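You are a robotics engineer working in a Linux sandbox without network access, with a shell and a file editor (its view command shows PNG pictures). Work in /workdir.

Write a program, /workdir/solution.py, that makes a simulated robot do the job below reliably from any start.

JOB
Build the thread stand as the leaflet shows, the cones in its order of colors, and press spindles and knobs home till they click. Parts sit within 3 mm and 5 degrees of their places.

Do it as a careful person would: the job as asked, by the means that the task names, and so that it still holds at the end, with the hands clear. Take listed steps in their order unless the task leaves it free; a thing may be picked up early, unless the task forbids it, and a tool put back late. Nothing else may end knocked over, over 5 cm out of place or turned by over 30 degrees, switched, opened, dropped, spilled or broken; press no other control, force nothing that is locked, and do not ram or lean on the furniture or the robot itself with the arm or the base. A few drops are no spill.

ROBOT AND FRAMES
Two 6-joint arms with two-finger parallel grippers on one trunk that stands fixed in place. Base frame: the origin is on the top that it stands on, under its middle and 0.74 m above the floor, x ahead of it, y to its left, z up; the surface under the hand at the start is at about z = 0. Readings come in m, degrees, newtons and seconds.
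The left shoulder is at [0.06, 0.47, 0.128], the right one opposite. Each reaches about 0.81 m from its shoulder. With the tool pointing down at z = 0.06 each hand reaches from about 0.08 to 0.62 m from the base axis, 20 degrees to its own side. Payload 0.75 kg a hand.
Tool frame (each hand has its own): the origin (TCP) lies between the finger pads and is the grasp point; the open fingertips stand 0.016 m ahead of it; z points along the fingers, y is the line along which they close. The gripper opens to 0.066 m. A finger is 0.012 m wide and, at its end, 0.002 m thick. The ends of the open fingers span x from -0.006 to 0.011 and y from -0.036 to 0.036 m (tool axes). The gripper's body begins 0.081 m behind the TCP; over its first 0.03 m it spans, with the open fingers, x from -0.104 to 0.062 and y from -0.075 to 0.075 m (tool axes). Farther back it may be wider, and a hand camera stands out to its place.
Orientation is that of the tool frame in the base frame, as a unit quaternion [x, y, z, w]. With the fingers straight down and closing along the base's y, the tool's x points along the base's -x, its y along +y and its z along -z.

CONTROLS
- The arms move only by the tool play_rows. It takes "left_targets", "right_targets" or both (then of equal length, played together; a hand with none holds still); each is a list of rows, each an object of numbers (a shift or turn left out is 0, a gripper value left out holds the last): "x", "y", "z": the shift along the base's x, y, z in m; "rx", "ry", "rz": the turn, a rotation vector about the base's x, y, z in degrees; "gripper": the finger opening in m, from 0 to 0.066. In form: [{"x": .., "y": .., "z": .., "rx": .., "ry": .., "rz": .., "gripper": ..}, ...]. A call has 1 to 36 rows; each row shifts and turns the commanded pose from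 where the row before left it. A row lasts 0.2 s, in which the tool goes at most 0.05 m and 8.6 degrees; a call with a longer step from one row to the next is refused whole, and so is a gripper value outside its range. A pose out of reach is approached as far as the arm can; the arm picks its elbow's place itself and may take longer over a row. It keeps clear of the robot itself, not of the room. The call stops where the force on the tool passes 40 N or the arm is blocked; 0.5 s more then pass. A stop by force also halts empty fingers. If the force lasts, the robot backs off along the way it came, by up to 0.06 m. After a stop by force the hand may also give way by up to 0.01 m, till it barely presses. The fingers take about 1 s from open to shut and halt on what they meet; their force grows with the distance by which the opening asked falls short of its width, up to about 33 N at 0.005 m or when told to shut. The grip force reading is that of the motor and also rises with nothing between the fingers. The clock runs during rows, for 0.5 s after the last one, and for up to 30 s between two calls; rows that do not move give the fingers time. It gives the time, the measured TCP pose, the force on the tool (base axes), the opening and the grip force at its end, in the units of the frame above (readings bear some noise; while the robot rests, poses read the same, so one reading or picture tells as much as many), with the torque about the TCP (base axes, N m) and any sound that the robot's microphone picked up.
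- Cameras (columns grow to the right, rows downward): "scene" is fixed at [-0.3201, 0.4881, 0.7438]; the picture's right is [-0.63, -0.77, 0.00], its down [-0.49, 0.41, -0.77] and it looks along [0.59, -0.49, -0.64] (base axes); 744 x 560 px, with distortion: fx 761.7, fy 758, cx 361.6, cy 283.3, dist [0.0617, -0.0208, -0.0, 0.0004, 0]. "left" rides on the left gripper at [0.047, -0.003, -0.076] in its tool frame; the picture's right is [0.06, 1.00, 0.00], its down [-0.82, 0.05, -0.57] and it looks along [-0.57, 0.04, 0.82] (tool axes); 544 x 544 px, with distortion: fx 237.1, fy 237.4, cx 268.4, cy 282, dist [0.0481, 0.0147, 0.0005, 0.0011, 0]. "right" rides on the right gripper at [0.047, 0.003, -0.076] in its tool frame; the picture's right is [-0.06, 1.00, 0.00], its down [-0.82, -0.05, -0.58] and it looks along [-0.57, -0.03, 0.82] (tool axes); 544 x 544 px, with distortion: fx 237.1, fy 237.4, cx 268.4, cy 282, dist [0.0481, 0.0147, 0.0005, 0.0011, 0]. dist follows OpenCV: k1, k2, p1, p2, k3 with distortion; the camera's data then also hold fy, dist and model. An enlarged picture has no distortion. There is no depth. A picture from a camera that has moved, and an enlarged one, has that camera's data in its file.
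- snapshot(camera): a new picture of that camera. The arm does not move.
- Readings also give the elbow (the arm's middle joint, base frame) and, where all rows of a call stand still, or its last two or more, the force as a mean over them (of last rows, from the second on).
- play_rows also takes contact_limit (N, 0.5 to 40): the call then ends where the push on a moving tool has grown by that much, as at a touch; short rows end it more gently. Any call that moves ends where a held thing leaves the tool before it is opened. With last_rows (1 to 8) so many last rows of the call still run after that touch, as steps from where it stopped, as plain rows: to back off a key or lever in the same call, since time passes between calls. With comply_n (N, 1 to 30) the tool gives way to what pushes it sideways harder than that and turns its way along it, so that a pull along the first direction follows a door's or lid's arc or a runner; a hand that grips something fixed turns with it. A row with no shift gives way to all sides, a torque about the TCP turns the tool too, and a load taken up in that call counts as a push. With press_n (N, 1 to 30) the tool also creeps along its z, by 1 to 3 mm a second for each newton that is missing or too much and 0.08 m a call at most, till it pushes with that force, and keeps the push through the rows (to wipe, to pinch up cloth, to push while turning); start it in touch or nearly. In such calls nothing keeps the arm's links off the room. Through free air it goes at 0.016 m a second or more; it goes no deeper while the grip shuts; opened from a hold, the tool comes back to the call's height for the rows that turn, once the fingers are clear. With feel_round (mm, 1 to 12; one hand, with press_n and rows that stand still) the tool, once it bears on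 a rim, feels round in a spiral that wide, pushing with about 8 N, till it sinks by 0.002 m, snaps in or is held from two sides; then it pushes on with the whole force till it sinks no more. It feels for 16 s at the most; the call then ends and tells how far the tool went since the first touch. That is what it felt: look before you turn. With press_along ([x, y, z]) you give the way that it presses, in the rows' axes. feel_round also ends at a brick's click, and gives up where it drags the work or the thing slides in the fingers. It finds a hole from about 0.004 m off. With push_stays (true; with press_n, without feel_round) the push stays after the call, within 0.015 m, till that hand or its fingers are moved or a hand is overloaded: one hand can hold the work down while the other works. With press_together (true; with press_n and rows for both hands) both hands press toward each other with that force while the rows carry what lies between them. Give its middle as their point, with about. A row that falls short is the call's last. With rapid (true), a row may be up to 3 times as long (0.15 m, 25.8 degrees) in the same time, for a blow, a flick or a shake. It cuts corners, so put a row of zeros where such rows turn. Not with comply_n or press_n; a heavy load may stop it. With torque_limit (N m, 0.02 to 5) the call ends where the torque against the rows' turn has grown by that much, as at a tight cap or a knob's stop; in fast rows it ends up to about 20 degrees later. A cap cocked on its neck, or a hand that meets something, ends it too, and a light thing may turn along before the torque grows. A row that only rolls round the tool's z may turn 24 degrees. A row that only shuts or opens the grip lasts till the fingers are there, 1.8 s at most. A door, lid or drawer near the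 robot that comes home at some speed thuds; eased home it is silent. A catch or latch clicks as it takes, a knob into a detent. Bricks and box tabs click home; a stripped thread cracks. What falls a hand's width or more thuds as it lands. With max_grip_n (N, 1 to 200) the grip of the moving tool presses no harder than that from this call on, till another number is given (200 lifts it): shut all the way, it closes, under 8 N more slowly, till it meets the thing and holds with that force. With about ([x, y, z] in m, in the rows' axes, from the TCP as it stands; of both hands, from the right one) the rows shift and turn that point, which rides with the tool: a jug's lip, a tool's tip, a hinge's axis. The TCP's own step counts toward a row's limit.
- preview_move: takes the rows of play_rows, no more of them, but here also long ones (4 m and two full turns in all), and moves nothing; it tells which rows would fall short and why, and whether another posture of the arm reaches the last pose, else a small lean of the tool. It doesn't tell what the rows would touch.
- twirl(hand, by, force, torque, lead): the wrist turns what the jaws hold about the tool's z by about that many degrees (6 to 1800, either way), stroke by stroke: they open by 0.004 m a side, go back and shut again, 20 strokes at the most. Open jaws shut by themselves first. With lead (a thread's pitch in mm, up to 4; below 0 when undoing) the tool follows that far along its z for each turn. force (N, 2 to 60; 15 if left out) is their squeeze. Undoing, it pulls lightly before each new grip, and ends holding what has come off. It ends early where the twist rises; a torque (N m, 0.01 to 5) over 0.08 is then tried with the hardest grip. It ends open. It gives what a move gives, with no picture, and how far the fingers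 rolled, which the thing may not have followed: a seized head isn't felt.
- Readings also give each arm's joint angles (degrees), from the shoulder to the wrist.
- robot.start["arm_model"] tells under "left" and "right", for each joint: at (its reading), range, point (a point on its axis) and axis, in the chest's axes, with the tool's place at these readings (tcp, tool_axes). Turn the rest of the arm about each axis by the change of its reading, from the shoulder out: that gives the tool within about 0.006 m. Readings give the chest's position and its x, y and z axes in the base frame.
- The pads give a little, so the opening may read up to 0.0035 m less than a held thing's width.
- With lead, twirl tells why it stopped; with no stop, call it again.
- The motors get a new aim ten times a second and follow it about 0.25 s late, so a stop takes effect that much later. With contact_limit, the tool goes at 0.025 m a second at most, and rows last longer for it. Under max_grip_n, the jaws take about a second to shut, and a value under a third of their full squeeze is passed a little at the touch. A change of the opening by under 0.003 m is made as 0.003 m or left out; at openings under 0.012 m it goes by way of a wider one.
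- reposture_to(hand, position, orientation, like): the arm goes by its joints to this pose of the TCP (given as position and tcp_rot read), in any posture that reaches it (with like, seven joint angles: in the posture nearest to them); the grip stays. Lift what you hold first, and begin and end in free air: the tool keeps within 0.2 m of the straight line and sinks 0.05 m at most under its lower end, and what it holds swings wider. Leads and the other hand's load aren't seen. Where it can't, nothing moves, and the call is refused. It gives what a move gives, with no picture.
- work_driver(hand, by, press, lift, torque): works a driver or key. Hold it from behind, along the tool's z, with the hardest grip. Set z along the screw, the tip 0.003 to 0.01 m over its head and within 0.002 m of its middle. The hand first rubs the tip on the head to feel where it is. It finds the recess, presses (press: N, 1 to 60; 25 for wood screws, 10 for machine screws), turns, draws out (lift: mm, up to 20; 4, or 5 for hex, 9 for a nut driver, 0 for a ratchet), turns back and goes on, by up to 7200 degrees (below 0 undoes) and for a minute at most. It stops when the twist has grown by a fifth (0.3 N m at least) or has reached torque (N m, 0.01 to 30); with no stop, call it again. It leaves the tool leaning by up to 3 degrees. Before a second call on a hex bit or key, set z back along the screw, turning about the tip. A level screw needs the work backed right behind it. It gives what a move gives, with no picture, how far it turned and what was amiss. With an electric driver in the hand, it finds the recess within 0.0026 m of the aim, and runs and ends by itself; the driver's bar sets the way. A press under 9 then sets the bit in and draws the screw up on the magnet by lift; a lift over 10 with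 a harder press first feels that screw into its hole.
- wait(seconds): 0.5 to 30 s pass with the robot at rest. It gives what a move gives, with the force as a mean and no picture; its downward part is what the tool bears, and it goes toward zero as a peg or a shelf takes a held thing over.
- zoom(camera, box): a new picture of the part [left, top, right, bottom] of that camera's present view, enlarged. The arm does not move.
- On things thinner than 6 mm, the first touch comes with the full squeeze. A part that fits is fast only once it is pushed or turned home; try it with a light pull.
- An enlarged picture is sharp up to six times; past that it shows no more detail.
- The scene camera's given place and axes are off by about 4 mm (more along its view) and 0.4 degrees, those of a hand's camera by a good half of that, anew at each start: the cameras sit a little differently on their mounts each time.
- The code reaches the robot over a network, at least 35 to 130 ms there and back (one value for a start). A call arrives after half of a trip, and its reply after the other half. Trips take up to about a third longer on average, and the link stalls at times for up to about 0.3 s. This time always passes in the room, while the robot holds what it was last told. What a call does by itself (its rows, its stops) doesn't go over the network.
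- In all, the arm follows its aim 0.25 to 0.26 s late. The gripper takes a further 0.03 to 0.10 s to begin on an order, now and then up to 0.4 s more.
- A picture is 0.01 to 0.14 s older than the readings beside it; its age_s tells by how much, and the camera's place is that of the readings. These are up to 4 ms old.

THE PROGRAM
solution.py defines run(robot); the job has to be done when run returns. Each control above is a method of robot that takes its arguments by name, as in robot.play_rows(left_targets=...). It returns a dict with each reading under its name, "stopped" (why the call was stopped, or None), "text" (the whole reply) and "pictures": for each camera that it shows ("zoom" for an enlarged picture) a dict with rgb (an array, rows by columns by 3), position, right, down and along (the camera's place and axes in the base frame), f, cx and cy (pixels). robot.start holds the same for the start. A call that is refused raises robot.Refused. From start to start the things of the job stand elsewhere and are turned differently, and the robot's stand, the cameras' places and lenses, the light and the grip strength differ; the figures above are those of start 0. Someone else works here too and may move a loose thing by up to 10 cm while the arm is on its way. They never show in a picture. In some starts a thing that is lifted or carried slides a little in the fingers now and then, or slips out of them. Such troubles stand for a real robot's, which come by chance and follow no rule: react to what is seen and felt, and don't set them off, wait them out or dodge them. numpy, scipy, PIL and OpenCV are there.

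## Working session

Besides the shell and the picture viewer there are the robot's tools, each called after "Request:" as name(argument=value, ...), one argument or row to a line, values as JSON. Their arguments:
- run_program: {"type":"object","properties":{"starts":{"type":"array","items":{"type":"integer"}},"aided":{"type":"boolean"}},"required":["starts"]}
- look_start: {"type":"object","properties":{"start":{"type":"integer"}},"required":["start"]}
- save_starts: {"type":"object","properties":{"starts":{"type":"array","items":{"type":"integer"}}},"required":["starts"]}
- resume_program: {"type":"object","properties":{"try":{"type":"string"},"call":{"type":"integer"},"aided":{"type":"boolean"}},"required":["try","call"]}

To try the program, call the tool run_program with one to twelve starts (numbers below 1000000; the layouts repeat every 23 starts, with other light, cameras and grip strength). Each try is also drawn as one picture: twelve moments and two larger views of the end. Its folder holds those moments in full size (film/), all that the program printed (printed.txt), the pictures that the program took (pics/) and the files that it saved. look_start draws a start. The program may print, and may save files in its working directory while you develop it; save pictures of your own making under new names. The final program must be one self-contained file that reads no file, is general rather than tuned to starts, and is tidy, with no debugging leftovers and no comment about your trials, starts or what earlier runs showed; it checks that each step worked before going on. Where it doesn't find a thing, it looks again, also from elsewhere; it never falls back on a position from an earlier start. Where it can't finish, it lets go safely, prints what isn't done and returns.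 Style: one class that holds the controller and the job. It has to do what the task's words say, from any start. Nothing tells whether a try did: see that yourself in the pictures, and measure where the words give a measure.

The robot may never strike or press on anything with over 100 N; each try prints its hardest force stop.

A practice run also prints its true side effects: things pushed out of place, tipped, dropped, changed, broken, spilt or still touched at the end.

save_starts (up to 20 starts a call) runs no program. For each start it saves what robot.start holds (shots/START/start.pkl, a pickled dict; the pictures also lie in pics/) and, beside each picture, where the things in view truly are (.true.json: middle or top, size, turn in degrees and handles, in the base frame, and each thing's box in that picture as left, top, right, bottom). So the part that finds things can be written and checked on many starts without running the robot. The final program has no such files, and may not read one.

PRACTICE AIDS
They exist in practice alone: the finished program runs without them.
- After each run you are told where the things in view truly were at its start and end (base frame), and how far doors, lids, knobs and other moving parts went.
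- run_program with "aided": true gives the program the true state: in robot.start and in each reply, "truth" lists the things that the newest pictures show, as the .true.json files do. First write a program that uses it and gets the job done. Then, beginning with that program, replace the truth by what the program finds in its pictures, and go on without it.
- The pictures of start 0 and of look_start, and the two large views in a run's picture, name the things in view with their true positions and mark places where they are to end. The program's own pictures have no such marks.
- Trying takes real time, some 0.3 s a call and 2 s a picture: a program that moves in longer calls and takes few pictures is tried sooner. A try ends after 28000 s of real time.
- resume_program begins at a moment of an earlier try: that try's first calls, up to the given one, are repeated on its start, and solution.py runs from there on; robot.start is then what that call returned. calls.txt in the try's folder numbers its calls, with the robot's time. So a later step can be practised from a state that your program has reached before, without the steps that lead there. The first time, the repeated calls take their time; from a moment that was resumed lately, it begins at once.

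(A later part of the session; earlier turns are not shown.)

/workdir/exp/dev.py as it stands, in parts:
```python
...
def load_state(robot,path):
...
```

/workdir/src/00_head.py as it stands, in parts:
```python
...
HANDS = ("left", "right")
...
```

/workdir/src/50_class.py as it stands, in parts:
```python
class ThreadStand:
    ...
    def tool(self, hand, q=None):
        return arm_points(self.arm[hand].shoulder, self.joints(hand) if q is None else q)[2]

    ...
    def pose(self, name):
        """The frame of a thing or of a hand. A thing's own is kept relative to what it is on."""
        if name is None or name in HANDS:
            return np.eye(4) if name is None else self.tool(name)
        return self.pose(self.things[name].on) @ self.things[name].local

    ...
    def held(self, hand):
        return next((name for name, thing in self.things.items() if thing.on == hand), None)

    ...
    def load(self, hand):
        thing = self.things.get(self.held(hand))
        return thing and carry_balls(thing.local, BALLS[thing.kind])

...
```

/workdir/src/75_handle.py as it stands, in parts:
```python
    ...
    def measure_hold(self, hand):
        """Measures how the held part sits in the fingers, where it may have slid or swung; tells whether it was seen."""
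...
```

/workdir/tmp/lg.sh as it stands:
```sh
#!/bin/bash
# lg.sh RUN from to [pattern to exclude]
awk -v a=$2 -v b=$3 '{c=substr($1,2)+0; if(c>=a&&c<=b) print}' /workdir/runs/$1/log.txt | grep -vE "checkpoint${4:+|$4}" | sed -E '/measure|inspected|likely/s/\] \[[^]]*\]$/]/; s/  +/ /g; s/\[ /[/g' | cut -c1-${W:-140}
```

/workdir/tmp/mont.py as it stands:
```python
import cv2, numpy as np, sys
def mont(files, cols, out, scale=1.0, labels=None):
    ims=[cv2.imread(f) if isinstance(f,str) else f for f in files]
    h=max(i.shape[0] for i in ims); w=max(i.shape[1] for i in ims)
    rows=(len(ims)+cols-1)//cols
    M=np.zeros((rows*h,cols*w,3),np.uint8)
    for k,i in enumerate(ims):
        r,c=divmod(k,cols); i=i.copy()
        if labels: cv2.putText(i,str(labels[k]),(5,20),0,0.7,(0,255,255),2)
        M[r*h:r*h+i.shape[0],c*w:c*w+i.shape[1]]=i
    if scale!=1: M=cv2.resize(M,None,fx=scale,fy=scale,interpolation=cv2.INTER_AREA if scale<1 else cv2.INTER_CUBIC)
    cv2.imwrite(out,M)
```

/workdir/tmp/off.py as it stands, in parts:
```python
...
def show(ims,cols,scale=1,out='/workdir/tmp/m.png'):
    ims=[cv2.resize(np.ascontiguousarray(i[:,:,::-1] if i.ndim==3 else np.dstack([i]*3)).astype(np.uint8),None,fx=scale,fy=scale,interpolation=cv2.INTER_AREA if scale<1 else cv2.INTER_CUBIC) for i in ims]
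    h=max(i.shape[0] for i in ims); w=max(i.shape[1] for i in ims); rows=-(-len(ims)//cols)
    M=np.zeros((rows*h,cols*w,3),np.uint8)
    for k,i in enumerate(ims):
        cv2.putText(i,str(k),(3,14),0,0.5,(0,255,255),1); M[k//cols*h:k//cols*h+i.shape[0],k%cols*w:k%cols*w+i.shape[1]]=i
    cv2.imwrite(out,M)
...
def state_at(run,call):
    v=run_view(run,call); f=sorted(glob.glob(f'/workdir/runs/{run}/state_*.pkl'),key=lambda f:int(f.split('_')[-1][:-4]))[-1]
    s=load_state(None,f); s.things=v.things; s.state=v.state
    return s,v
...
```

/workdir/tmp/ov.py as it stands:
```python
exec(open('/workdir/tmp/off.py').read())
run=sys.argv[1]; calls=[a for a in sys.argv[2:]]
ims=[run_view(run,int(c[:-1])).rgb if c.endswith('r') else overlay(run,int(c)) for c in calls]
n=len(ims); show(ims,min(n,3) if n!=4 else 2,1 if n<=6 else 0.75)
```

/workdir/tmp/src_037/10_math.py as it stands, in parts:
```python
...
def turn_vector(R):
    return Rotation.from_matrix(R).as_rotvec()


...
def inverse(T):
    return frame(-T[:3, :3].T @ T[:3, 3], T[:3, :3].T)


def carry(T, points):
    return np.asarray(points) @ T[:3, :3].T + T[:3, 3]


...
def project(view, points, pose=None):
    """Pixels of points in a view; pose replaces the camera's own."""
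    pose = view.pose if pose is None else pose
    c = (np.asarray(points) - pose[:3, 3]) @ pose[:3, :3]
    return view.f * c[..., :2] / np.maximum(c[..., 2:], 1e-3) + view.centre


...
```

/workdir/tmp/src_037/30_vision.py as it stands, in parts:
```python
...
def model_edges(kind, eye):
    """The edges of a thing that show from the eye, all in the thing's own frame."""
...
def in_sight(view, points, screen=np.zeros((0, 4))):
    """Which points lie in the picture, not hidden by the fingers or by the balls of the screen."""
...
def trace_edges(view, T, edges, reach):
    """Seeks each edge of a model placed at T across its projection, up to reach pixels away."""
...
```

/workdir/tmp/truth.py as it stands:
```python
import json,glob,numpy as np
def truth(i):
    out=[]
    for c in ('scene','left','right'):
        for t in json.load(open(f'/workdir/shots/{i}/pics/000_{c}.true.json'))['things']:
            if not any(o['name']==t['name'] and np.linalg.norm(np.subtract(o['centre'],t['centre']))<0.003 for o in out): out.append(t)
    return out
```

```bash
cd /workdir && W=200 tmp/lg.sh 042_start27 70 260 | head -120; cat tmp/off.py
```

```text
[73 155s] spotted rack [224. 244.23 -1.72] 0.92 97
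[73 155s] spotted bar [459.98 24.66 12.71] 0.99 277
[73 155s] spotted red cone [379.33 91.86 -1.14] 0.94 209
[73 155s] spotted yellow cone [577.92 -283.82 0.03] 0.65 142
[73 155s] spotted green cone [335.39 191.54 -1.23] 0.84 173
[73 155s] spotted blue cone [458.01 -335.44 -0.4 ] 0.89 198
[73 155s] spotted pad 1 [279.84 -359.66 -0.24] 0.81 104
[73 155s] spotted pad 2 [346.63 -197.14 0.09] 0.78 100
[73 155s] spotted pad 3 [260.42 -270.57 0.35] 0.76 101
[73 155s] spotted pad 4 [100.12 -336.88 -0.3 ] 0.7 90
[73 155s] spotted knob 1 [352.44 -108.57 -0.74] 0.86 96
[73 155s] spotted knob 2 [417.42 -186.03 -0.16] 0.79 91
[76 165s] rack [(0.65, 0.22), (0.58, 0.18), (0.6, 0.21), (0.65, 0.34), (0.34, 0.52), (0.28, 0.66)]
[76 165s] pick spindle 4 left lean 30 cost 2.2 gape 0.024 [0. 0. 40.]
[78 179s] measure spindle 4 0.73 82 [-0.65 0.59 1.11] [-0.03 0.04]
[80 181s] at grasp [0.29 -0.45 -2.11]
[81 182s] width 10.4 32.9
[83 185s] hold spindle 4 0.8 84 moved [0.89 -0.34 -0.38] [-0.16 -0.1 0.09] w 10.4
[83 185s] mate spindle 4 4 cost 0.0 0
[87 195s] hold spindle 4 0.56 58 moved [0.06 0.07 0.24] [-0.22 -0. 0.13] w 10.4
[88 195s] measure base 0.98 170 [0.21 0.27 0.25] [0.09 -0.02]
[95 204s] try [0.1 -0.1 2.9] [0.1 -0.8 0.9] [0.8 -1.1 -0.4]
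[96 206s] TROUBLE the spindle 4 did not go in
[98 207s] hold spindle 4 0.52 54 moved [0.03 -0.22 -0.01] [-0.04 0.17 0.02] w 10.4
[98 207s] mate spindle 4 4 cost 0.0 0
[101 210s] hold spindle 4 0.57 59 moved [-0. -0.06 0. ] [0.02 0.06 -0.01] w 10.4
[102 210s] measure base 0.94 159 [-0.18 -0.07 0.04] [0.09 -0.03]
[118 231s] try [-1.1 -0.5 -0.7] [-0.9 1. -1.2] [0.5 -1.2 -0.6]
[119 232s] TROUBLE the spindle 4 did not go in
[121 234s] hold spindle 4 0.5 53 moved [-0.13 -0.31 0.01] [0.15 0.21 -0.08] w 10.4
[121 234s] mate spindle 4 4 cost 0.1 0
[124 237s] hold spindle 4 0.51 53 moved [-0.02 -0.07 -0.06] [0.07 0.05 -0.04] w 10.4
[125 237s] measure base 0.99 182 [-0.22 -0.07 -0.04] [0.08 0.01]
[133 248s] try [0.3 -0.8 3.2] [1.1 -1.1 -0.1] [0.6 -2.5 -0.1]
[134 250s] TROUBLE the spindle 4 did not go in
[136 251s] hold spindle 4 0.47 49 moved [0.02 0.03 -0.15] [0.07 -0.02 -0.04] w 10.4
[136 251s] mate spindle 4 4 cost 0.1 0
[139 254s] hold spindle 4 0.62 65 moved [0.05 0.02 0.1 ] [-0.09 -0. 0.05] w 10.4
[140 254s] measure base 0.93 161 [0.19 0.12 0.17] [0.08 -0.08]
[149 267s] try [0. -0.4 1.8] [0.3 -2.5 1.2] [0.5 -2.1 -0.5]
[150 268s] TROUBLE the spindle 4 did not go in
[152 270s] hold spindle 4 0.63 66 moved [0.01 0.03 -0.04] [-0.03 -0.03 0.02] w 10.4
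[152 270s] mate spindle 4 4 cost 0.1 0
[155 272s] hold spindle 4 0.62 65 moved [0.03 -0.03 -0.02] [-0.02 0.02 0.01] w 10.4
[156 272s] measure base 0.9 147 [-0.14 -0.06 -0.2 ] [0.09 -0.01]
[163 282s] try [0.3 0.2 2. ] [0.1 -0.7 0. ] [0.8 -1.3 -0.1]
[164 283s] TROUBLE the spindle 4 did not go in
[166 285s] hold spindle 4 0.58 61 moved [0.19 0.04 -0.07] [-0.18 -0.01 0.1 ] w 10.4
[166 285s] mate spindle 4 4 cost 0.0 0
[169 288s] hold spindle 4 0.53 56 moved [0.05 -0.09 0.02] [-0.05 0.05 0.03] w 10.4
[170 288s] measure base 0.96 172 [0.25 0.05 0.29] [0.09 -0.05]
[186 308s] try [0. 0.5 0. ] [-0.4 1.6 -0.5] [-0.8 -1.1 -0.6]
[187 310s] TROUBLE the spindle 4 did not go in
[189 312s] hold spindle 4 0.54 57 moved [0.27 0.02 -0.25] [-0.16 -0.02 0.09] w 10.4
[189 312s] set down spindle 4 [100. 70. 0.] [0. 0. 1.]
[192 317s] hold spindle 4 0.87 88 moved [0.03 0.02 -0.18] [0.13 -0.02 -0.08] w 10.4
[194 322s] down at [99.39 68.87 0.22]
[197 325s] measure spindle 4 0.84 117 [-0.29 -0.27 0.57] [-0.25 0.35]
[197 325s] pick spindle 4 right lean 10 cost 0.4 gape 0.024 [0. 0. 40.]
[200 338s] measure spindle 4 0.85 123 [-0.57 -0.48 -0.58] [-0.43 0.2 ]
[205 344s] at grasp [0.71 -0.06 -0.37]
[206 345s] width 10.4 33.4
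[208 348s] hold spindle 4 0.81 75 moved [-0.24 -1.64 -0.02] [0.02 0.78 -0. ] w 10.4
[208 348s] mate spindle 4 4 cost 0.1 0
[211 354s] hold spindle 4 0.73 69 moved [0.02 0.18 0.05] [-0.01 -0.13 0. ] w 10.4
[212 354s] measure base 0.93 248 [-0.05 -0.23 -0.56] [-0.04 -0. ]
[218 362s] try [0.3 0.8 2.6] [-0.1 0.4 -0.1] [0.1 1.4 -0.2]
[219 364s] TROUBLE the spindle 4 did not go in
[221 365s] hold spindle 4 0.73 69 moved [0.73 0.72 -0.22] [-0.53 -0.55 0.1 ] w 10.4
[221 365s] mate spindle 4 4 cost 0.1 0
[224 368s] hold spindle 4 0.84 79 moved [0.04 -0.07 -0.13] [0.03 0.05 -0.01] w 10.4
[225 368s] measure base 0.96 215 [0.14 -0.25 0.07] [-0.05 0.09]
[236 383s] try [-0.3 0.7 2.2] [-0.8 -0.5 0. ] [-0. -0. -5.2]
[237 384s] lowered [1.06 1.18 1.14] F[4.5 7.8 2.5] w10.4 stop=None
[240 387s] measure spindle 4 0.72 86 [-0.07 0.4 1.75] [-0.1 0.03]
[240 387s] pick spindle 1 left lean 30 cost 1.9 gape 0.024 [0. 0. 40.]
[243 403s] measure spindle 1 0.78 87 [-0.41 0.2 1.24] [0.04 0.01]
[246 406s] at grasp [0.12 0.33 -0.18]
[247 408s] width 10.4 33.0
[249 410s] hold spindle 1 0.75 79 moved [1.15 -0.3 -0.33] [-0.2 -0.09 0.11] w 10.4
[249 410s] mate spindle 1 3 cost 0.0 0
[251 414s] INJECT spindle 1 [201.96 244.88 91.01]
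[251 414s] TROUBLE cut spindle 1
[255 420s] likely spindle 0.69 [201.37 245.19 66.49]
[255 420s] likely spindle 0.59 [171.33 287.74 47.17]
[255 420s] likely spindle 0.59 [185.72 186.87 52.61]
[255 420s] likely spindle 0.44 [204.36 293.7 84.69]
[256 420s] inspected spindle 1 1 0.75 [203.98 244.49 48.17]
[258 426s] likely spindle 0.75 [200.89 245.38 71.4 ]
[258 426s] likely spindle 0.41 [185.05 242.56 22.64]
[258 426s] likely spindle 0.25 [232.32 186.05 37.48]
[259 426s] inspected spindle 1 2 0.77 [202.65 244.53 53.23]
import sys,pickle,glob,json,re,os; sys.path.insert(0,'/workdir/tmp')
import numpy as np
exec(''.join(open(f).read() for f in sorted(glob.glob('/workdir/src/[0-8]*.py'))))
exec(open('/workdir/exp/dev.py').read())
from truth import truth
from mont import mont
np.set_printoptions(precision=2,suppress=True,linewidth=200)
def loadpic(path):
    j=json.load(open(path[:-4]+'.json')); j={k:(np.array(v,float) if isinstance(v,list) else v) for k,v in j.items()}
    j['rgb']=cv2.imread(path)[:,:,::-1].copy(); return j
class Fake:
    Refused=Exception
    def __init__(s,st): s.start=pickle.load(open(f'/workdir/shots/{st%23}/start.pkl','rb'))
def unpack(d):
    rgb=cv2.imdecode(np.frombuffer(d['png'],np.uint8),1)
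    v=new_view(rgb); v.rgb=rgb; vars(v).update({k:x for k,x in d.items() if k not in('png','free')})
    v.free&=cv2.imdecode(np.frombuffer(d['free'],np.uint8),0)
    return v
def draw(v,T,edges,im=None,col=(255,0,0)):
    im=v.colours.astype(np.uint8) if im is None else im
    if isinstance(edges,str): edges=model_edges(edges,carry(inverse(T),v.pose[:3,3]))
    for p in project(v,carry(T,edges[:,:3])):
        if np.abs(p).max()<2000: cv2.circle(im,(int(p[0]*16),int(p[1]*16)),12,col,-1,cv2.LINE_AA,4)
    return im
def views_of(run,name='views.pkl'): return [unpack(d) for d in pickle.load(open(f'/workdir/runs/{run}/{name}','rb'))]
def show(ims,cols,scale=1,out='/workdir/tmp/m.png'):
    ims=[cv2.resize(np.ascontiguousarray(i[:,:,::-1] if i.ndim==3 else np.dstack([i]*3)).astype(np.uint8),None,fx=scale,fy=scale,interpolation=cv2.INTER_AREA if scale<1 else cv2.INTER_CUBIC) for i in ims]
    h=max(i.shape[0] for i in ims); w=max(i.shape[1] for i in ims); rows=-(-len(ims)//cols)
    M=np.zeros((rows*h,cols*w,3),np.uint8)
    for k,i in enumerate(ims):
        cv2.putText(i,str(k),(3,14),0,0.5,(0,255,255),1); M[k//cols*h:k//cols*h+i.shape[0],k%cols*w:k%cols*w+i.shape[1]]=i
    cv2.imwrite(out,M)
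def RUN(i): return f"{'026' if i<12 else '027'}_start{i}"
def state_of(run,name='state.pkl'):
    return load_state(None,f'/workdir/runs/{run}/{name}')
def truth_in(s,i):
    tr=truth(i%23); c=[t for t in tr if 'base' in t['name']][0]['centre']
    b=carry(s.pose('base'),(0,-.006,0)); a=np.arctan2(b[1],b[0])-np.arctan2(c[1],c[0])
    out=[]
    for t in tr:
        k={'thread stand base':'base','felt pad':'pad','embroidery cone':'cone','thread guide bar':'bar','guide post':'post','spindle':'spindle','post knob':'knob','parts block':'rack'}.get(t['name'],t['name'])
        p=turn_z(a)@t['centre']; p[2]=t['foot_top_z'][0]
        out.append((k,frame(p,turn_z(np.radians(t['yaw'])+a))))
    return out
def run_view(run,call):
    M=pickle.load(open(f'/workdir/runs/{run}/meta.pkl','rb')); m=M[call]
    files=sorted(glob.glob(f'/workdir/runs/{run}/pics/*_zoom.png'),key=lambda f:int(os.path.basename(f).split('_')[0]))
    files=files[-len(M):]
    rgb=cv2.imread(files[list(M).index(call)])[:,:,::-1].copy()
    v=new_view(rgb); v.rgb=rgb; vars(v).update({k:x for k,x in m.items() if k not in('free','things')})
    v.free&=cv2.imdecode(np.frombuffer(m['free'],np.uint8),0); v.things=pickle.loads(m['things'])
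    return v
def state_at(run,call):
    v=run_view(run,call); f=sorted(glob.glob(f'/workdir/runs/{run}/state_*.pkl'),key=lambda f:int(f.split('_')[-1][:-4]))[-1]
    s=load_state(None,f); s.things=v.things; s.state=v.state
    return s,v
def overlay(run,call,names=None):
    s,v=state_at(run,call); im=v.rgb.copy()
    for n,t in s.things.items():
        if t.local is not None and n!='rest' and (names is None or n in names):
            T=s.pose(n); e=model_edges(t.kind,carry(inverse(T),v.pose[:3,3])); e=e[in_sight(v,carry(T,e[:,:3]),s.screen(n))]
            if len(e): draw(v,T,e,im)
    return im
```

```bash
cd /workdir && python3 tmp/stat.py 036 037 04 2>&1 | head -30; ls runs; du -sh runs; df -h . | tail -1; nproc
```

```text
Traceback (most recent call last):
  File "/workdir/tmp/stat.py", line 14, in <module>
    n=re.match(r'pick (.*?) (left|right) lean (\d+)',t); cur=Rec=dict(run=f.split('/')[-2][4:],call=m[1],name=n[1],hand=n[2],lean=int(n[3]),tries=[],holds=[]); tries[kind(n[1])].append(cur)
                                                                                                              ~^^^
TypeError: 'NoneType' object is not subscriptable
003_start2
004_start5
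005_start2
005_start21
006_start2
007_start2
008_start2
009_start1
010_start2
010_start5
011_start18
011_start22
011_start43
011_start6
012_start0
012_start2
012_start3
012_start6
013_start0
014_start0
015_start0
016_start0
017_start0
018_start0
019_start0
020_start0
021_start0
021_start6
022_start0
023_start0
024_start0
025_start0
026_start0
026_start1
026_start10
026_start11
026_start2
026_start3
026_start4
026_start5
026_start6
026_start7
026_start8
026_start9
027_start12
027_start13
027_start14
027_start15
027_start16
027_start17
027_start18
027_start19
027_start20
027_start21
027_start22
028_start0
029_start0
030_start0
031_start0
032_start0
033_start0
034_start0
035_start0
036_start0
037_start24
037_start25
037_start26
037_start27
037_start28
037_start29
038_start24
039_start24
040_start24
041_start25
041_start27
042_start26
042_start27
042_start28
2.7G	runs
/dev/vda        252G  4.2G   77G   6% /
2
```

```bash
cd /workdir && grep -l feel_round exp/* tmp/src_037/* 2>/dev/null; grep -l truth exp/*; cat tmp/truth.py; python3 -c "
import json,glob
f=glob.glob('shots/4/pics/*scene*.true.json')[0]
j=json.load(open(f)); 
print(json.dumps(j)[:1500])"; grep -h -B2 -A8 feel_round exp/e*.py | head -80
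```

```text
exp/core.py
exp/dev.py
exp/drop.py
exp/e1.py
import json,glob,numpy as np
def truth(i):
    out=[]
    for c in ('scene','left','right'):
        for t in json.load(open(f'/workdir/shots/{i}/pics/000_{c}.true.json'))['things']:
            if not any(o['name']==t['name'] and np.linalg.norm(np.subtract(o['centre'],t['centre']))<0.003 for o in out): out.append(t)
    return out
{"time_s": 0.0, "things": [{"name": "thread stand base", "centre": [0.218, -0.045, 0.011], "size": [0.336, 0.084, 0.021], "yaw": -91.0, "tilt": 0, "foot_top_z": [0.0, 0.021], "box": [309, 273, 406, 388]}, {"name": "felt pad", "centre": [0.347, -0.198, 0.005], "size": [0.048, 0.048, 0.01], "yaw": -61.0, "tilt": 0, "foot_top_z": [0.0, 0.01], "box": [438, 342, 453, 359]}, {"name": "embroidery cone", "centre": [0.578, -0.285, 0.035], "size": [0.044, 0.042, 0.07], "yaw": 26.0, "tilt": 0, "foot_top_z": [0.0, 0.07], "box": [535, 312, 557, 341]}, {"name": "felt pad", "centre": [0.1, -0.337, 0.005], "size": [0.048, 0.048, 0.01], "yaw": 117.0, "tilt": 0, "foot_top_z": [0.0, 0.01], "box": [374, 436, 397, 458]}, {"name": "embroidery cone", "centre": [0.381, 0.09, 0.035], "size": [0.044, 0.042, 0.07], "yaw": -100.0, "tilt": 0, "foot_top_z": [0.0, 0.07], "box": [376, 244, 394, 273]}, {"name": "felt pad", "centre": [0.261, -0.271, 0.005], "size": [0.048, 0.048, 0.01], "yaw": 56.0, "tilt": 0, "foot_top_z": [0.0, 0.01], "box": [427, 379, 441, 399]}, {"name": "embroidery cone", "centre": [0.458, -0.337, 0.035], "size": [0.044, 0.042, 0.07], "yaw": -175.0, "tilt": 0, "foot_top_z": [0.0, 0.07], "box": [509, 350, 531, 380]}, {"name": "felt pad", "centre": [0.28, -0.359, 0.005], "size": [0.048, 0.048, 0.01], "yaw": -99.0, "tilt": 0, "foot_top_z": [0.0, 0.01], "box": [450, 404, 473, 426]}, {"name": "embroidery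 cone", "centre": [0.338, 0.19, 0.035], "size": [0.044, 0.042, 0.07], "yaw": -140.0, "tilt
```

```bash
cd /workdir && grep -l feel_round runs/*/calls.txt; grep -l press_n runs/*/calls.txt; ls exp runs/042_start27 | head -60; sed -n 88,97p runs/042_start27/calls.txt | cut -c1-200
```

```text
exp:
core.py
dev.py
drop.py
e1.py
e2.py
e3.py
e4.py
fi.py
full.py
inj.py
j1.py
j2.py
j3.py
kin.py
p.py
t1.py
t2.py
t3.py
t4.py
t5.py
t6.py
t7.py
t8.py

runs/042_start27:
calls.txt
film
film.png
log.txt
meta.pkl
pics
printed.txt
solution.py
state_1003.pkl
state_1020.pkl
state_1034.pkl
state_1050.pkl
state_1059.pkl
state_1083.pkl
state_1107.pkl
state_1123.pkl
state_1127.pkl
state_1138.pkl
state_1150.pkl
state_1169.pkl
state_1183.pkl
state_1197.pkl
state_1209.pkl
state_121.pkl
state_1223.pkl
state_1238.pkl
state_1253.pkl
state_136.pkl
state_152.pkl
state_166.pkl
state_189.pkl
state_197.pkl
state_208.pkl
state_221.pkl
88 195.5 s zoom
89 197.0 s play_rows
90 198.2 s play_rows
91 199.4 s play_rows
92 200.7 s play_rows
93 201.9 s play_rows
94 203.1 s play_rows
95 204.3 s play_rows
96 205.9 s play_rows
97 207.4 s play_rows
```

```bash
cd /workdir && python3 tmp/ov.py 042_start27 83 87 88 208 211 212
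```

```text
(no output)
```

View /workdir/tmp/m.png

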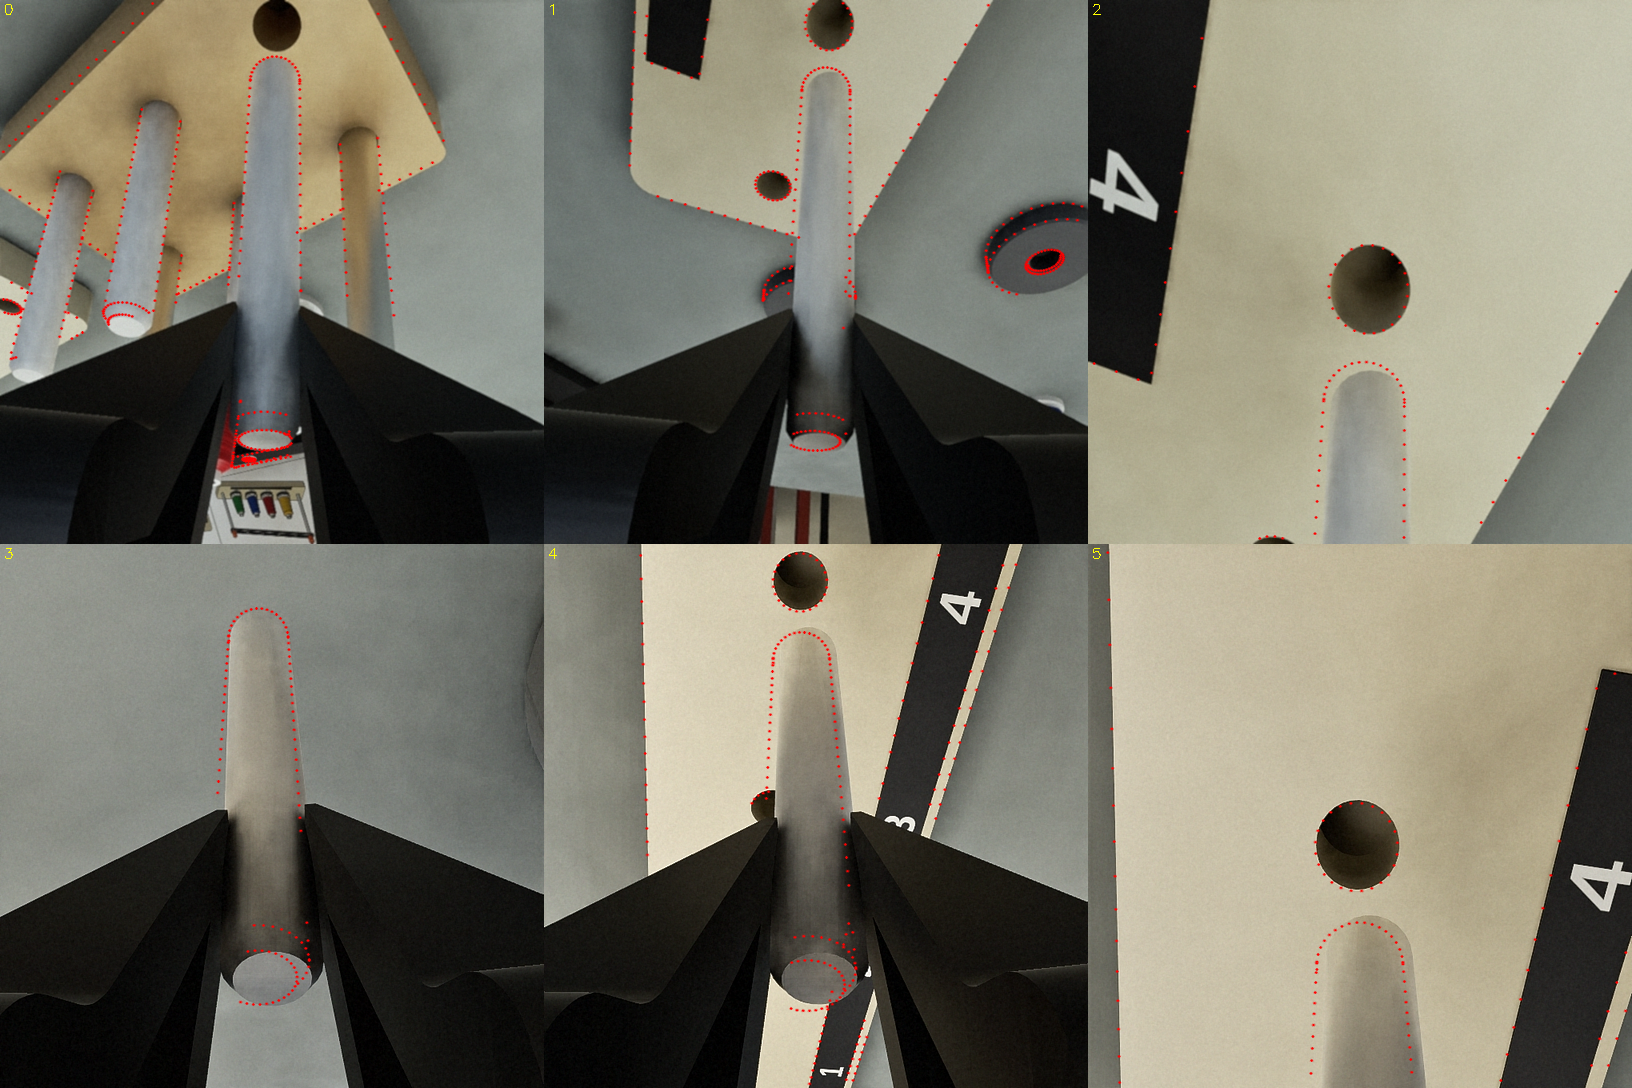

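```bash
cd /workdir && cat > tmp/h1.py <<'E'
exec(open('/workdir/tmp/off.py').read())
run=sys.argv[1]; ims=[]
for call in map(int,sys.argv[2:]):
    s,v=state_at(run,call); hand=v.camera; name=s.held(hand); th=s.things[name]
    before=th.local.copy()
    s.close_up=lambda *a: v
    os.environ['V']='1'
    s.measure_hold(hand)
    T=v.tool@th.local
    e=model_edges(th.kind,carry(inverse(T),v.pose[:3,3])); e=e[in_sight(v,carry(T,e[:,:3]))]
    tr=trace_edges(v,T,e,6)
    lo,hi=np.percentile(v.grey[v.free>0],[3,99]); im=np.clip((v.colours-lo)/(hi-lo)*255,0,255).astype(np.uint8)
    k=2; big=cv2.resize(im,None,fx=k,fy=k,interpolation=cv2.INTER_CUBIC)
    for P,col in ((v.tool@before,(0,0,255)),(T,(255,0,0))):
        for p in project(v,carry(P,e[:,:3])): cv2.circle(big,(int((p[0]+.5)*k),int((p[1]+.5)*k)),1,col,-1)
    for p in tr.pixels: cv2.circle(big,(int((p[0]+.5)*k),int((p[1]+.5)*k)),1,(0,255,0),-1)
    ims.append(big[:,340:760])
    print(th.local[:3,3]*1e3, th.local[:3,2], s.arm[hand].calibration[6:9]*1e3)
show(ims,len(ims))
E
python3 tmp/h1.py 042_start27 83 87 208 211
```

```text
[0 0s]   hold spindle 4 0.8 84 moved [ 0.89 -0.34 -0.38] [-0.16 -0.1   0.09] w 10.4
[42.37 -0.72 74.34] [-0.5   0.   -0.87] [ 0.41 -1.19 -2.94]
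[0 0s]   hold spindle 4 0.56 58 moved [0.06 0.07 0.24] [-0.22 -0.    0.13] w 10.4
[42.42 -0.65 74.58] [-0.5   0.   -0.87] [ 0.41 -1.19 -2.94]
[0 0s]   hold spindle 4 0.81 75 moved [-0.24 -1.64 -0.02] [ 0.02  0.78 -0.  ] w 10.4
[15.74 -1.23 86.59] [-0.18  0.01 -0.98] [-0.45 -1.04 -3.22]
[0 0s]   hold spindle 4 0.73 69 moved [0.02 0.18 0.05] [-0.01 -0.13  0.  ] w 10.4
[15.76 -1.05 86.64] [-0.18  0.01 -0.98] [-0.45 -1.04 -3.22]
```

View /workdir/tmp/m.png

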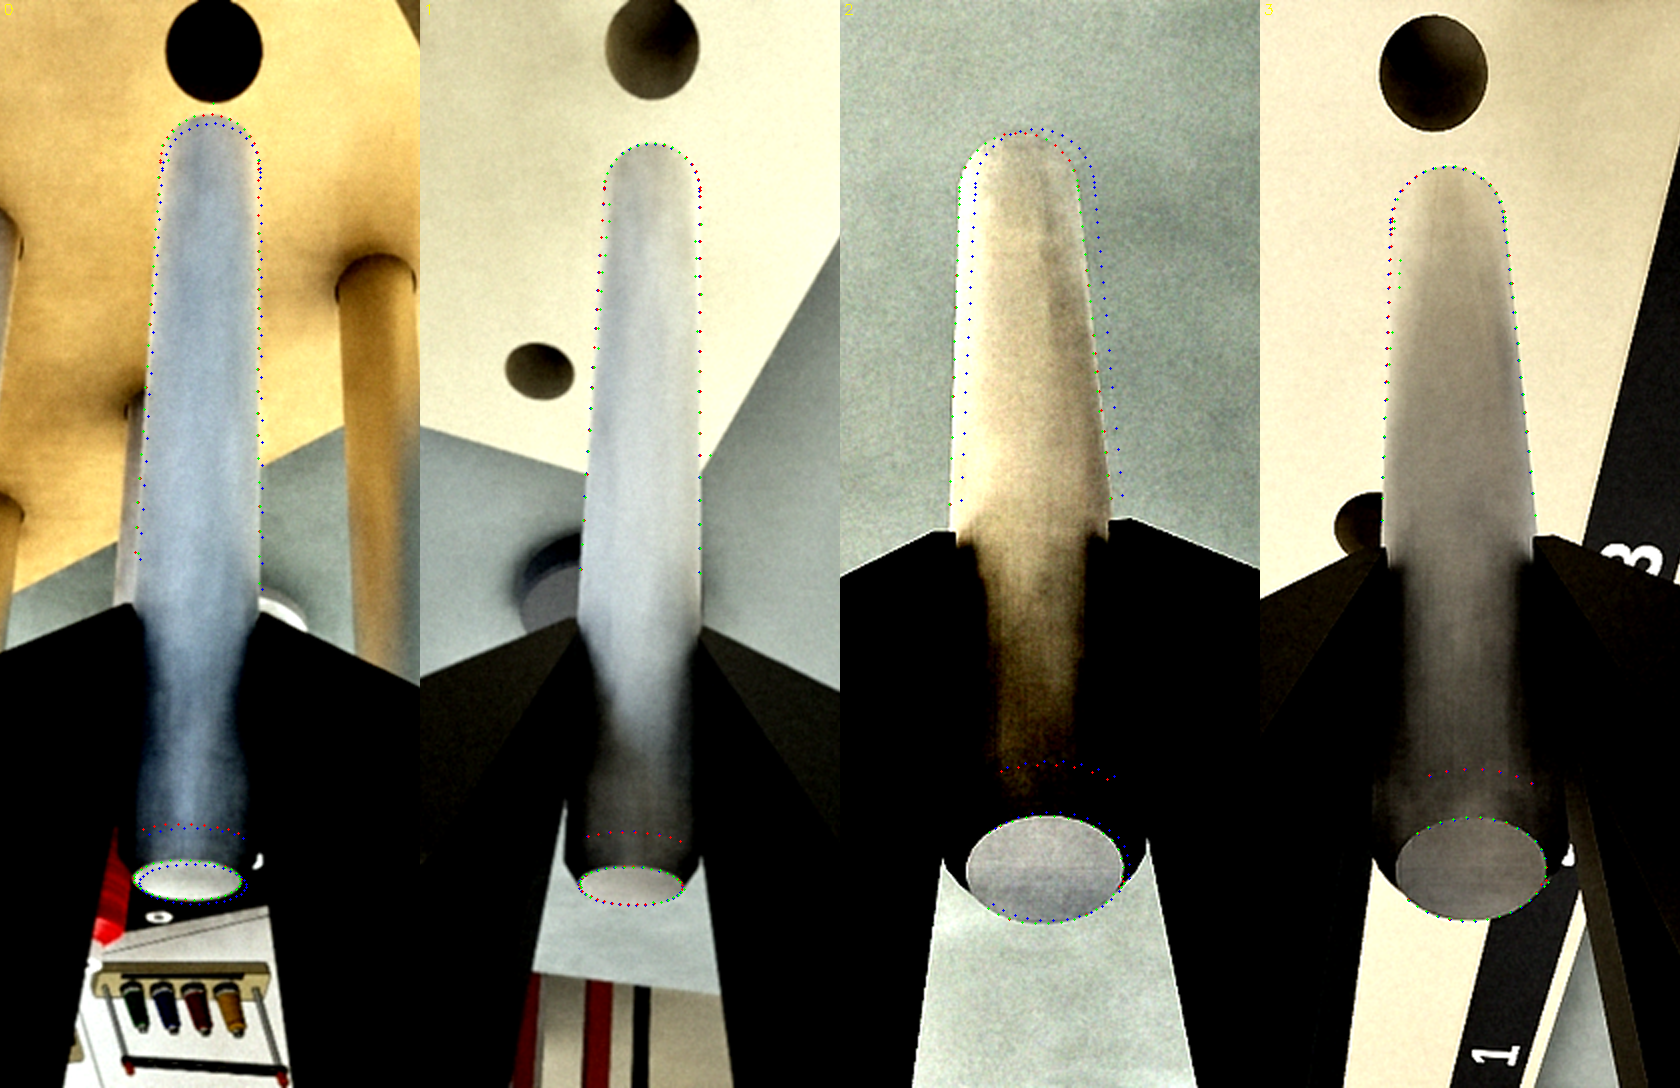

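```bash
cd /workdir && cat > tmp/h2.py <<'E'
exec(open('/workdir/tmp/off.py').read())
for run in sys.argv[1:]:
    M=pickle.load(open(f'/workdir/runs/{run}/meta.pkl','rb'))
    f=sorted(glob.glob(f'/workdir/runs/{run}/state_*.pkl'),key=lambda f:int(f.split('_')[-1][:-4]))[-1]
    s=load_state(None,f); D={h:[] for h in HANDS}
    for c,m in M.items():
        if c<76 or m['camera']=='scene': continue
        s.state=m['state']; d=inverse(s.tool(m['camera']))@m['tool']
        D[m['camera']].append(np.r_[c,carry(d,(0,0,0.08))*1e3-(0,0,80),np.degrees(turn_vector(d[:3,:3]))])
    for h in HANDS:
        d=np.array(D[h]); print(run,h,len(d),'mean',d[:,1:].mean(0),'sd',d[:,1:].std(0)); 
    if len(sys.argv)==2: print(np.array(D['left'])[:20]); print(np.array(D['right'])[:20]); print({k:v for k,v in s.state.items() if k.startswith('left')})
E
python3 tmp/h2.py 042_start27;  python3 tmp/h2.py 042_start26 042_start28 041_start25
```

```text
042_start27 left 167 mean [-0.65  0.42  0.23  0.02 -0.06  0.06] sd [0.47 0.49 0.29 0.04 0.05 0.04]
042_start27 right 176 mean [ 0.33  0.82 -0.08  0.03 -0.03 -0.09] sd [0.69 0.59 0.34 0.05 0.05 0.05]
[[ 76.    -0.67   0.5    0.02   0.02   0.01   0.04]
 [ 78.    -0.71   0.34   0.3    0.01  -0.06   0.1 ]
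 [ 79.    -0.71   0.34   0.3    0.01  -0.05   0.11]
 [ 83.    -1.04   0.25   0.55   0.01  -0.1    0.05]
 [ 86.    -0.83   0.95   0.42   0.    -0.03   0.11]
 [ 87.    -0.85   0.95   0.42   0.    -0.03   0.12]
 [ 88.    -0.96   0.93   0.46  -0.    -0.04   0.11]
 [ 98.    -1.19   0.74   0.2   -0.06  -0.03  -0.  ]
 [100.    -0.87   0.67   0.44  -0.01  -0.01   0.04]
 [101.    -0.95   0.66   0.35  -0.01  -0.02   0.04]
 [102.    -1.05   0.67   0.25  -0.01  -0.04   0.04]
 [121.    -1.07   0.46   0.38  -0.02  -0.1    0.09]
 [123.    -0.77   0.71   0.17  -0.03  -0.07   0.06]
 [124.    -0.78   0.71   0.17  -0.03  -0.07   0.06]
 [125.    -0.8    0.72   0.16  -0.03  -0.08   0.06]
 [136.    -1.08   0.79   0.3   -0.03  -0.11   0.01]
 [138.    -0.84   0.58   0.55   0.01  -0.08   0.04]
 [139.    -0.94   0.54   0.59   0.01  -0.08   0.04]
 [140.    -0.94   0.54   0.59   0.01  -0.09   0.04]
 [152.    -0.83   0.68   0.27  -0.03  -0.07   0.1 ]]
[[200.    -0.1    1.94   0.25  -0.05  -0.01  -0.16]
 [201.    -0.11   1.93   0.24  -0.05  -0.01  -0.16]
 [208.    -0.13   1.83  -0.04   0.11  -0.07  -0.08]
 [210.     0.69   1.37  -0.04   0.1   -0.05  -0.09]
 [211.     0.82   1.4    0.05   0.1   -0.04  -0.09]
 [212.     0.83   1.41   0.05   0.09  -0.04  -0.09]
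 [221.     0.59   1.8    0.07  -0.     0.05  -0.03]
 [223.     1.12   0.94   0.02  -0.04   0.05  -0.11]
 [224.     1.12   0.94   0.02  -0.04   0.05  -0.11]
 [225.     1.12   0.94   0.02  -0.04   0.05  -0.11]
 [240.     0.85   1.1   -0.32  -0.01   0.02  -0.07]
 [313.     0.48   1.07   0.04   0.    -0.05  -0.13]
 [314.     0.64   1.17   0.16  -0.    -0.04  -0.13]
 [321.     0.15   1.54   0.23   0.04  -0.07  -0.06]
 [322.     0.15   1.65   0.23   0.04  -0.07  -0.06]
 [324.    -0.02   1.5    0.27   0.06  -0.02  -0.02]
 [325.     0.     1.51   0.37   0.06  -0.01  -0.02]
 [331.     0.25   1.57  -0.04   0.01  -0.11  -0.07]
 [333.     0.4    0.8    0.18   0.03   0.05  -0.09]
 [334.     0.51   0.74   0.18   0.03   0.06  -0.09]]
{'left_position': [0.2619, 0.5307, 0.2724], 'left_tcp_rot': [-0.122, 0.992, 0.007, 0.008], 'left_ft_force': [5.1, 0.2, 2.9], 'left_mean force': [5.24, -0.04, 3.04], 'left_moment': [-0.02, -0.13, 0.07], 'left_grip_width': 0.0, 'left_finger_force': 25.1, 'left_joint angles': [-16.1, -28.0, 0.0, 108.2, -0.7, 98.8, -2.2], 'left_elbow': [-0.025, 0.4459, 0.4211]}
042_start26 left 84 mean [-0.4  -0.43 -0.38  0.03  0.06  0.06] sd [0.38 0.38 0.18 0.06 0.06 0.05]
042_start26 right 123 mean [-0.95 -0.24  0.13  0.04 -0.11  0.06] sd [0.51 0.4  0.16 0.05 0.05 0.05]
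042_start28 left 220 mean [ 0.35  0.01 -0.02  0.02 -0.05  0.04] sd [0.45 0.31 0.28 0.05 0.04 0.05]
042_start28 right 185 mean [ 0.69  0.19 -0.45  0.   -0.03  0.02] sd [0.72 0.55 0.57 0.05 0.05 0.04]
041_start25 left 222 mean [ 0.07 -0.46 -0.14 -0.08 -0.01  0.01] sd [0.28 0.23 0.21 0.07 0.07 0.05]
041_start25 right 308 mean [ 0.16 -0.63  0.03  0.03  0.03  0.09] sd [0.44 0.46 0.18 0.07 0.09 0.05]
```

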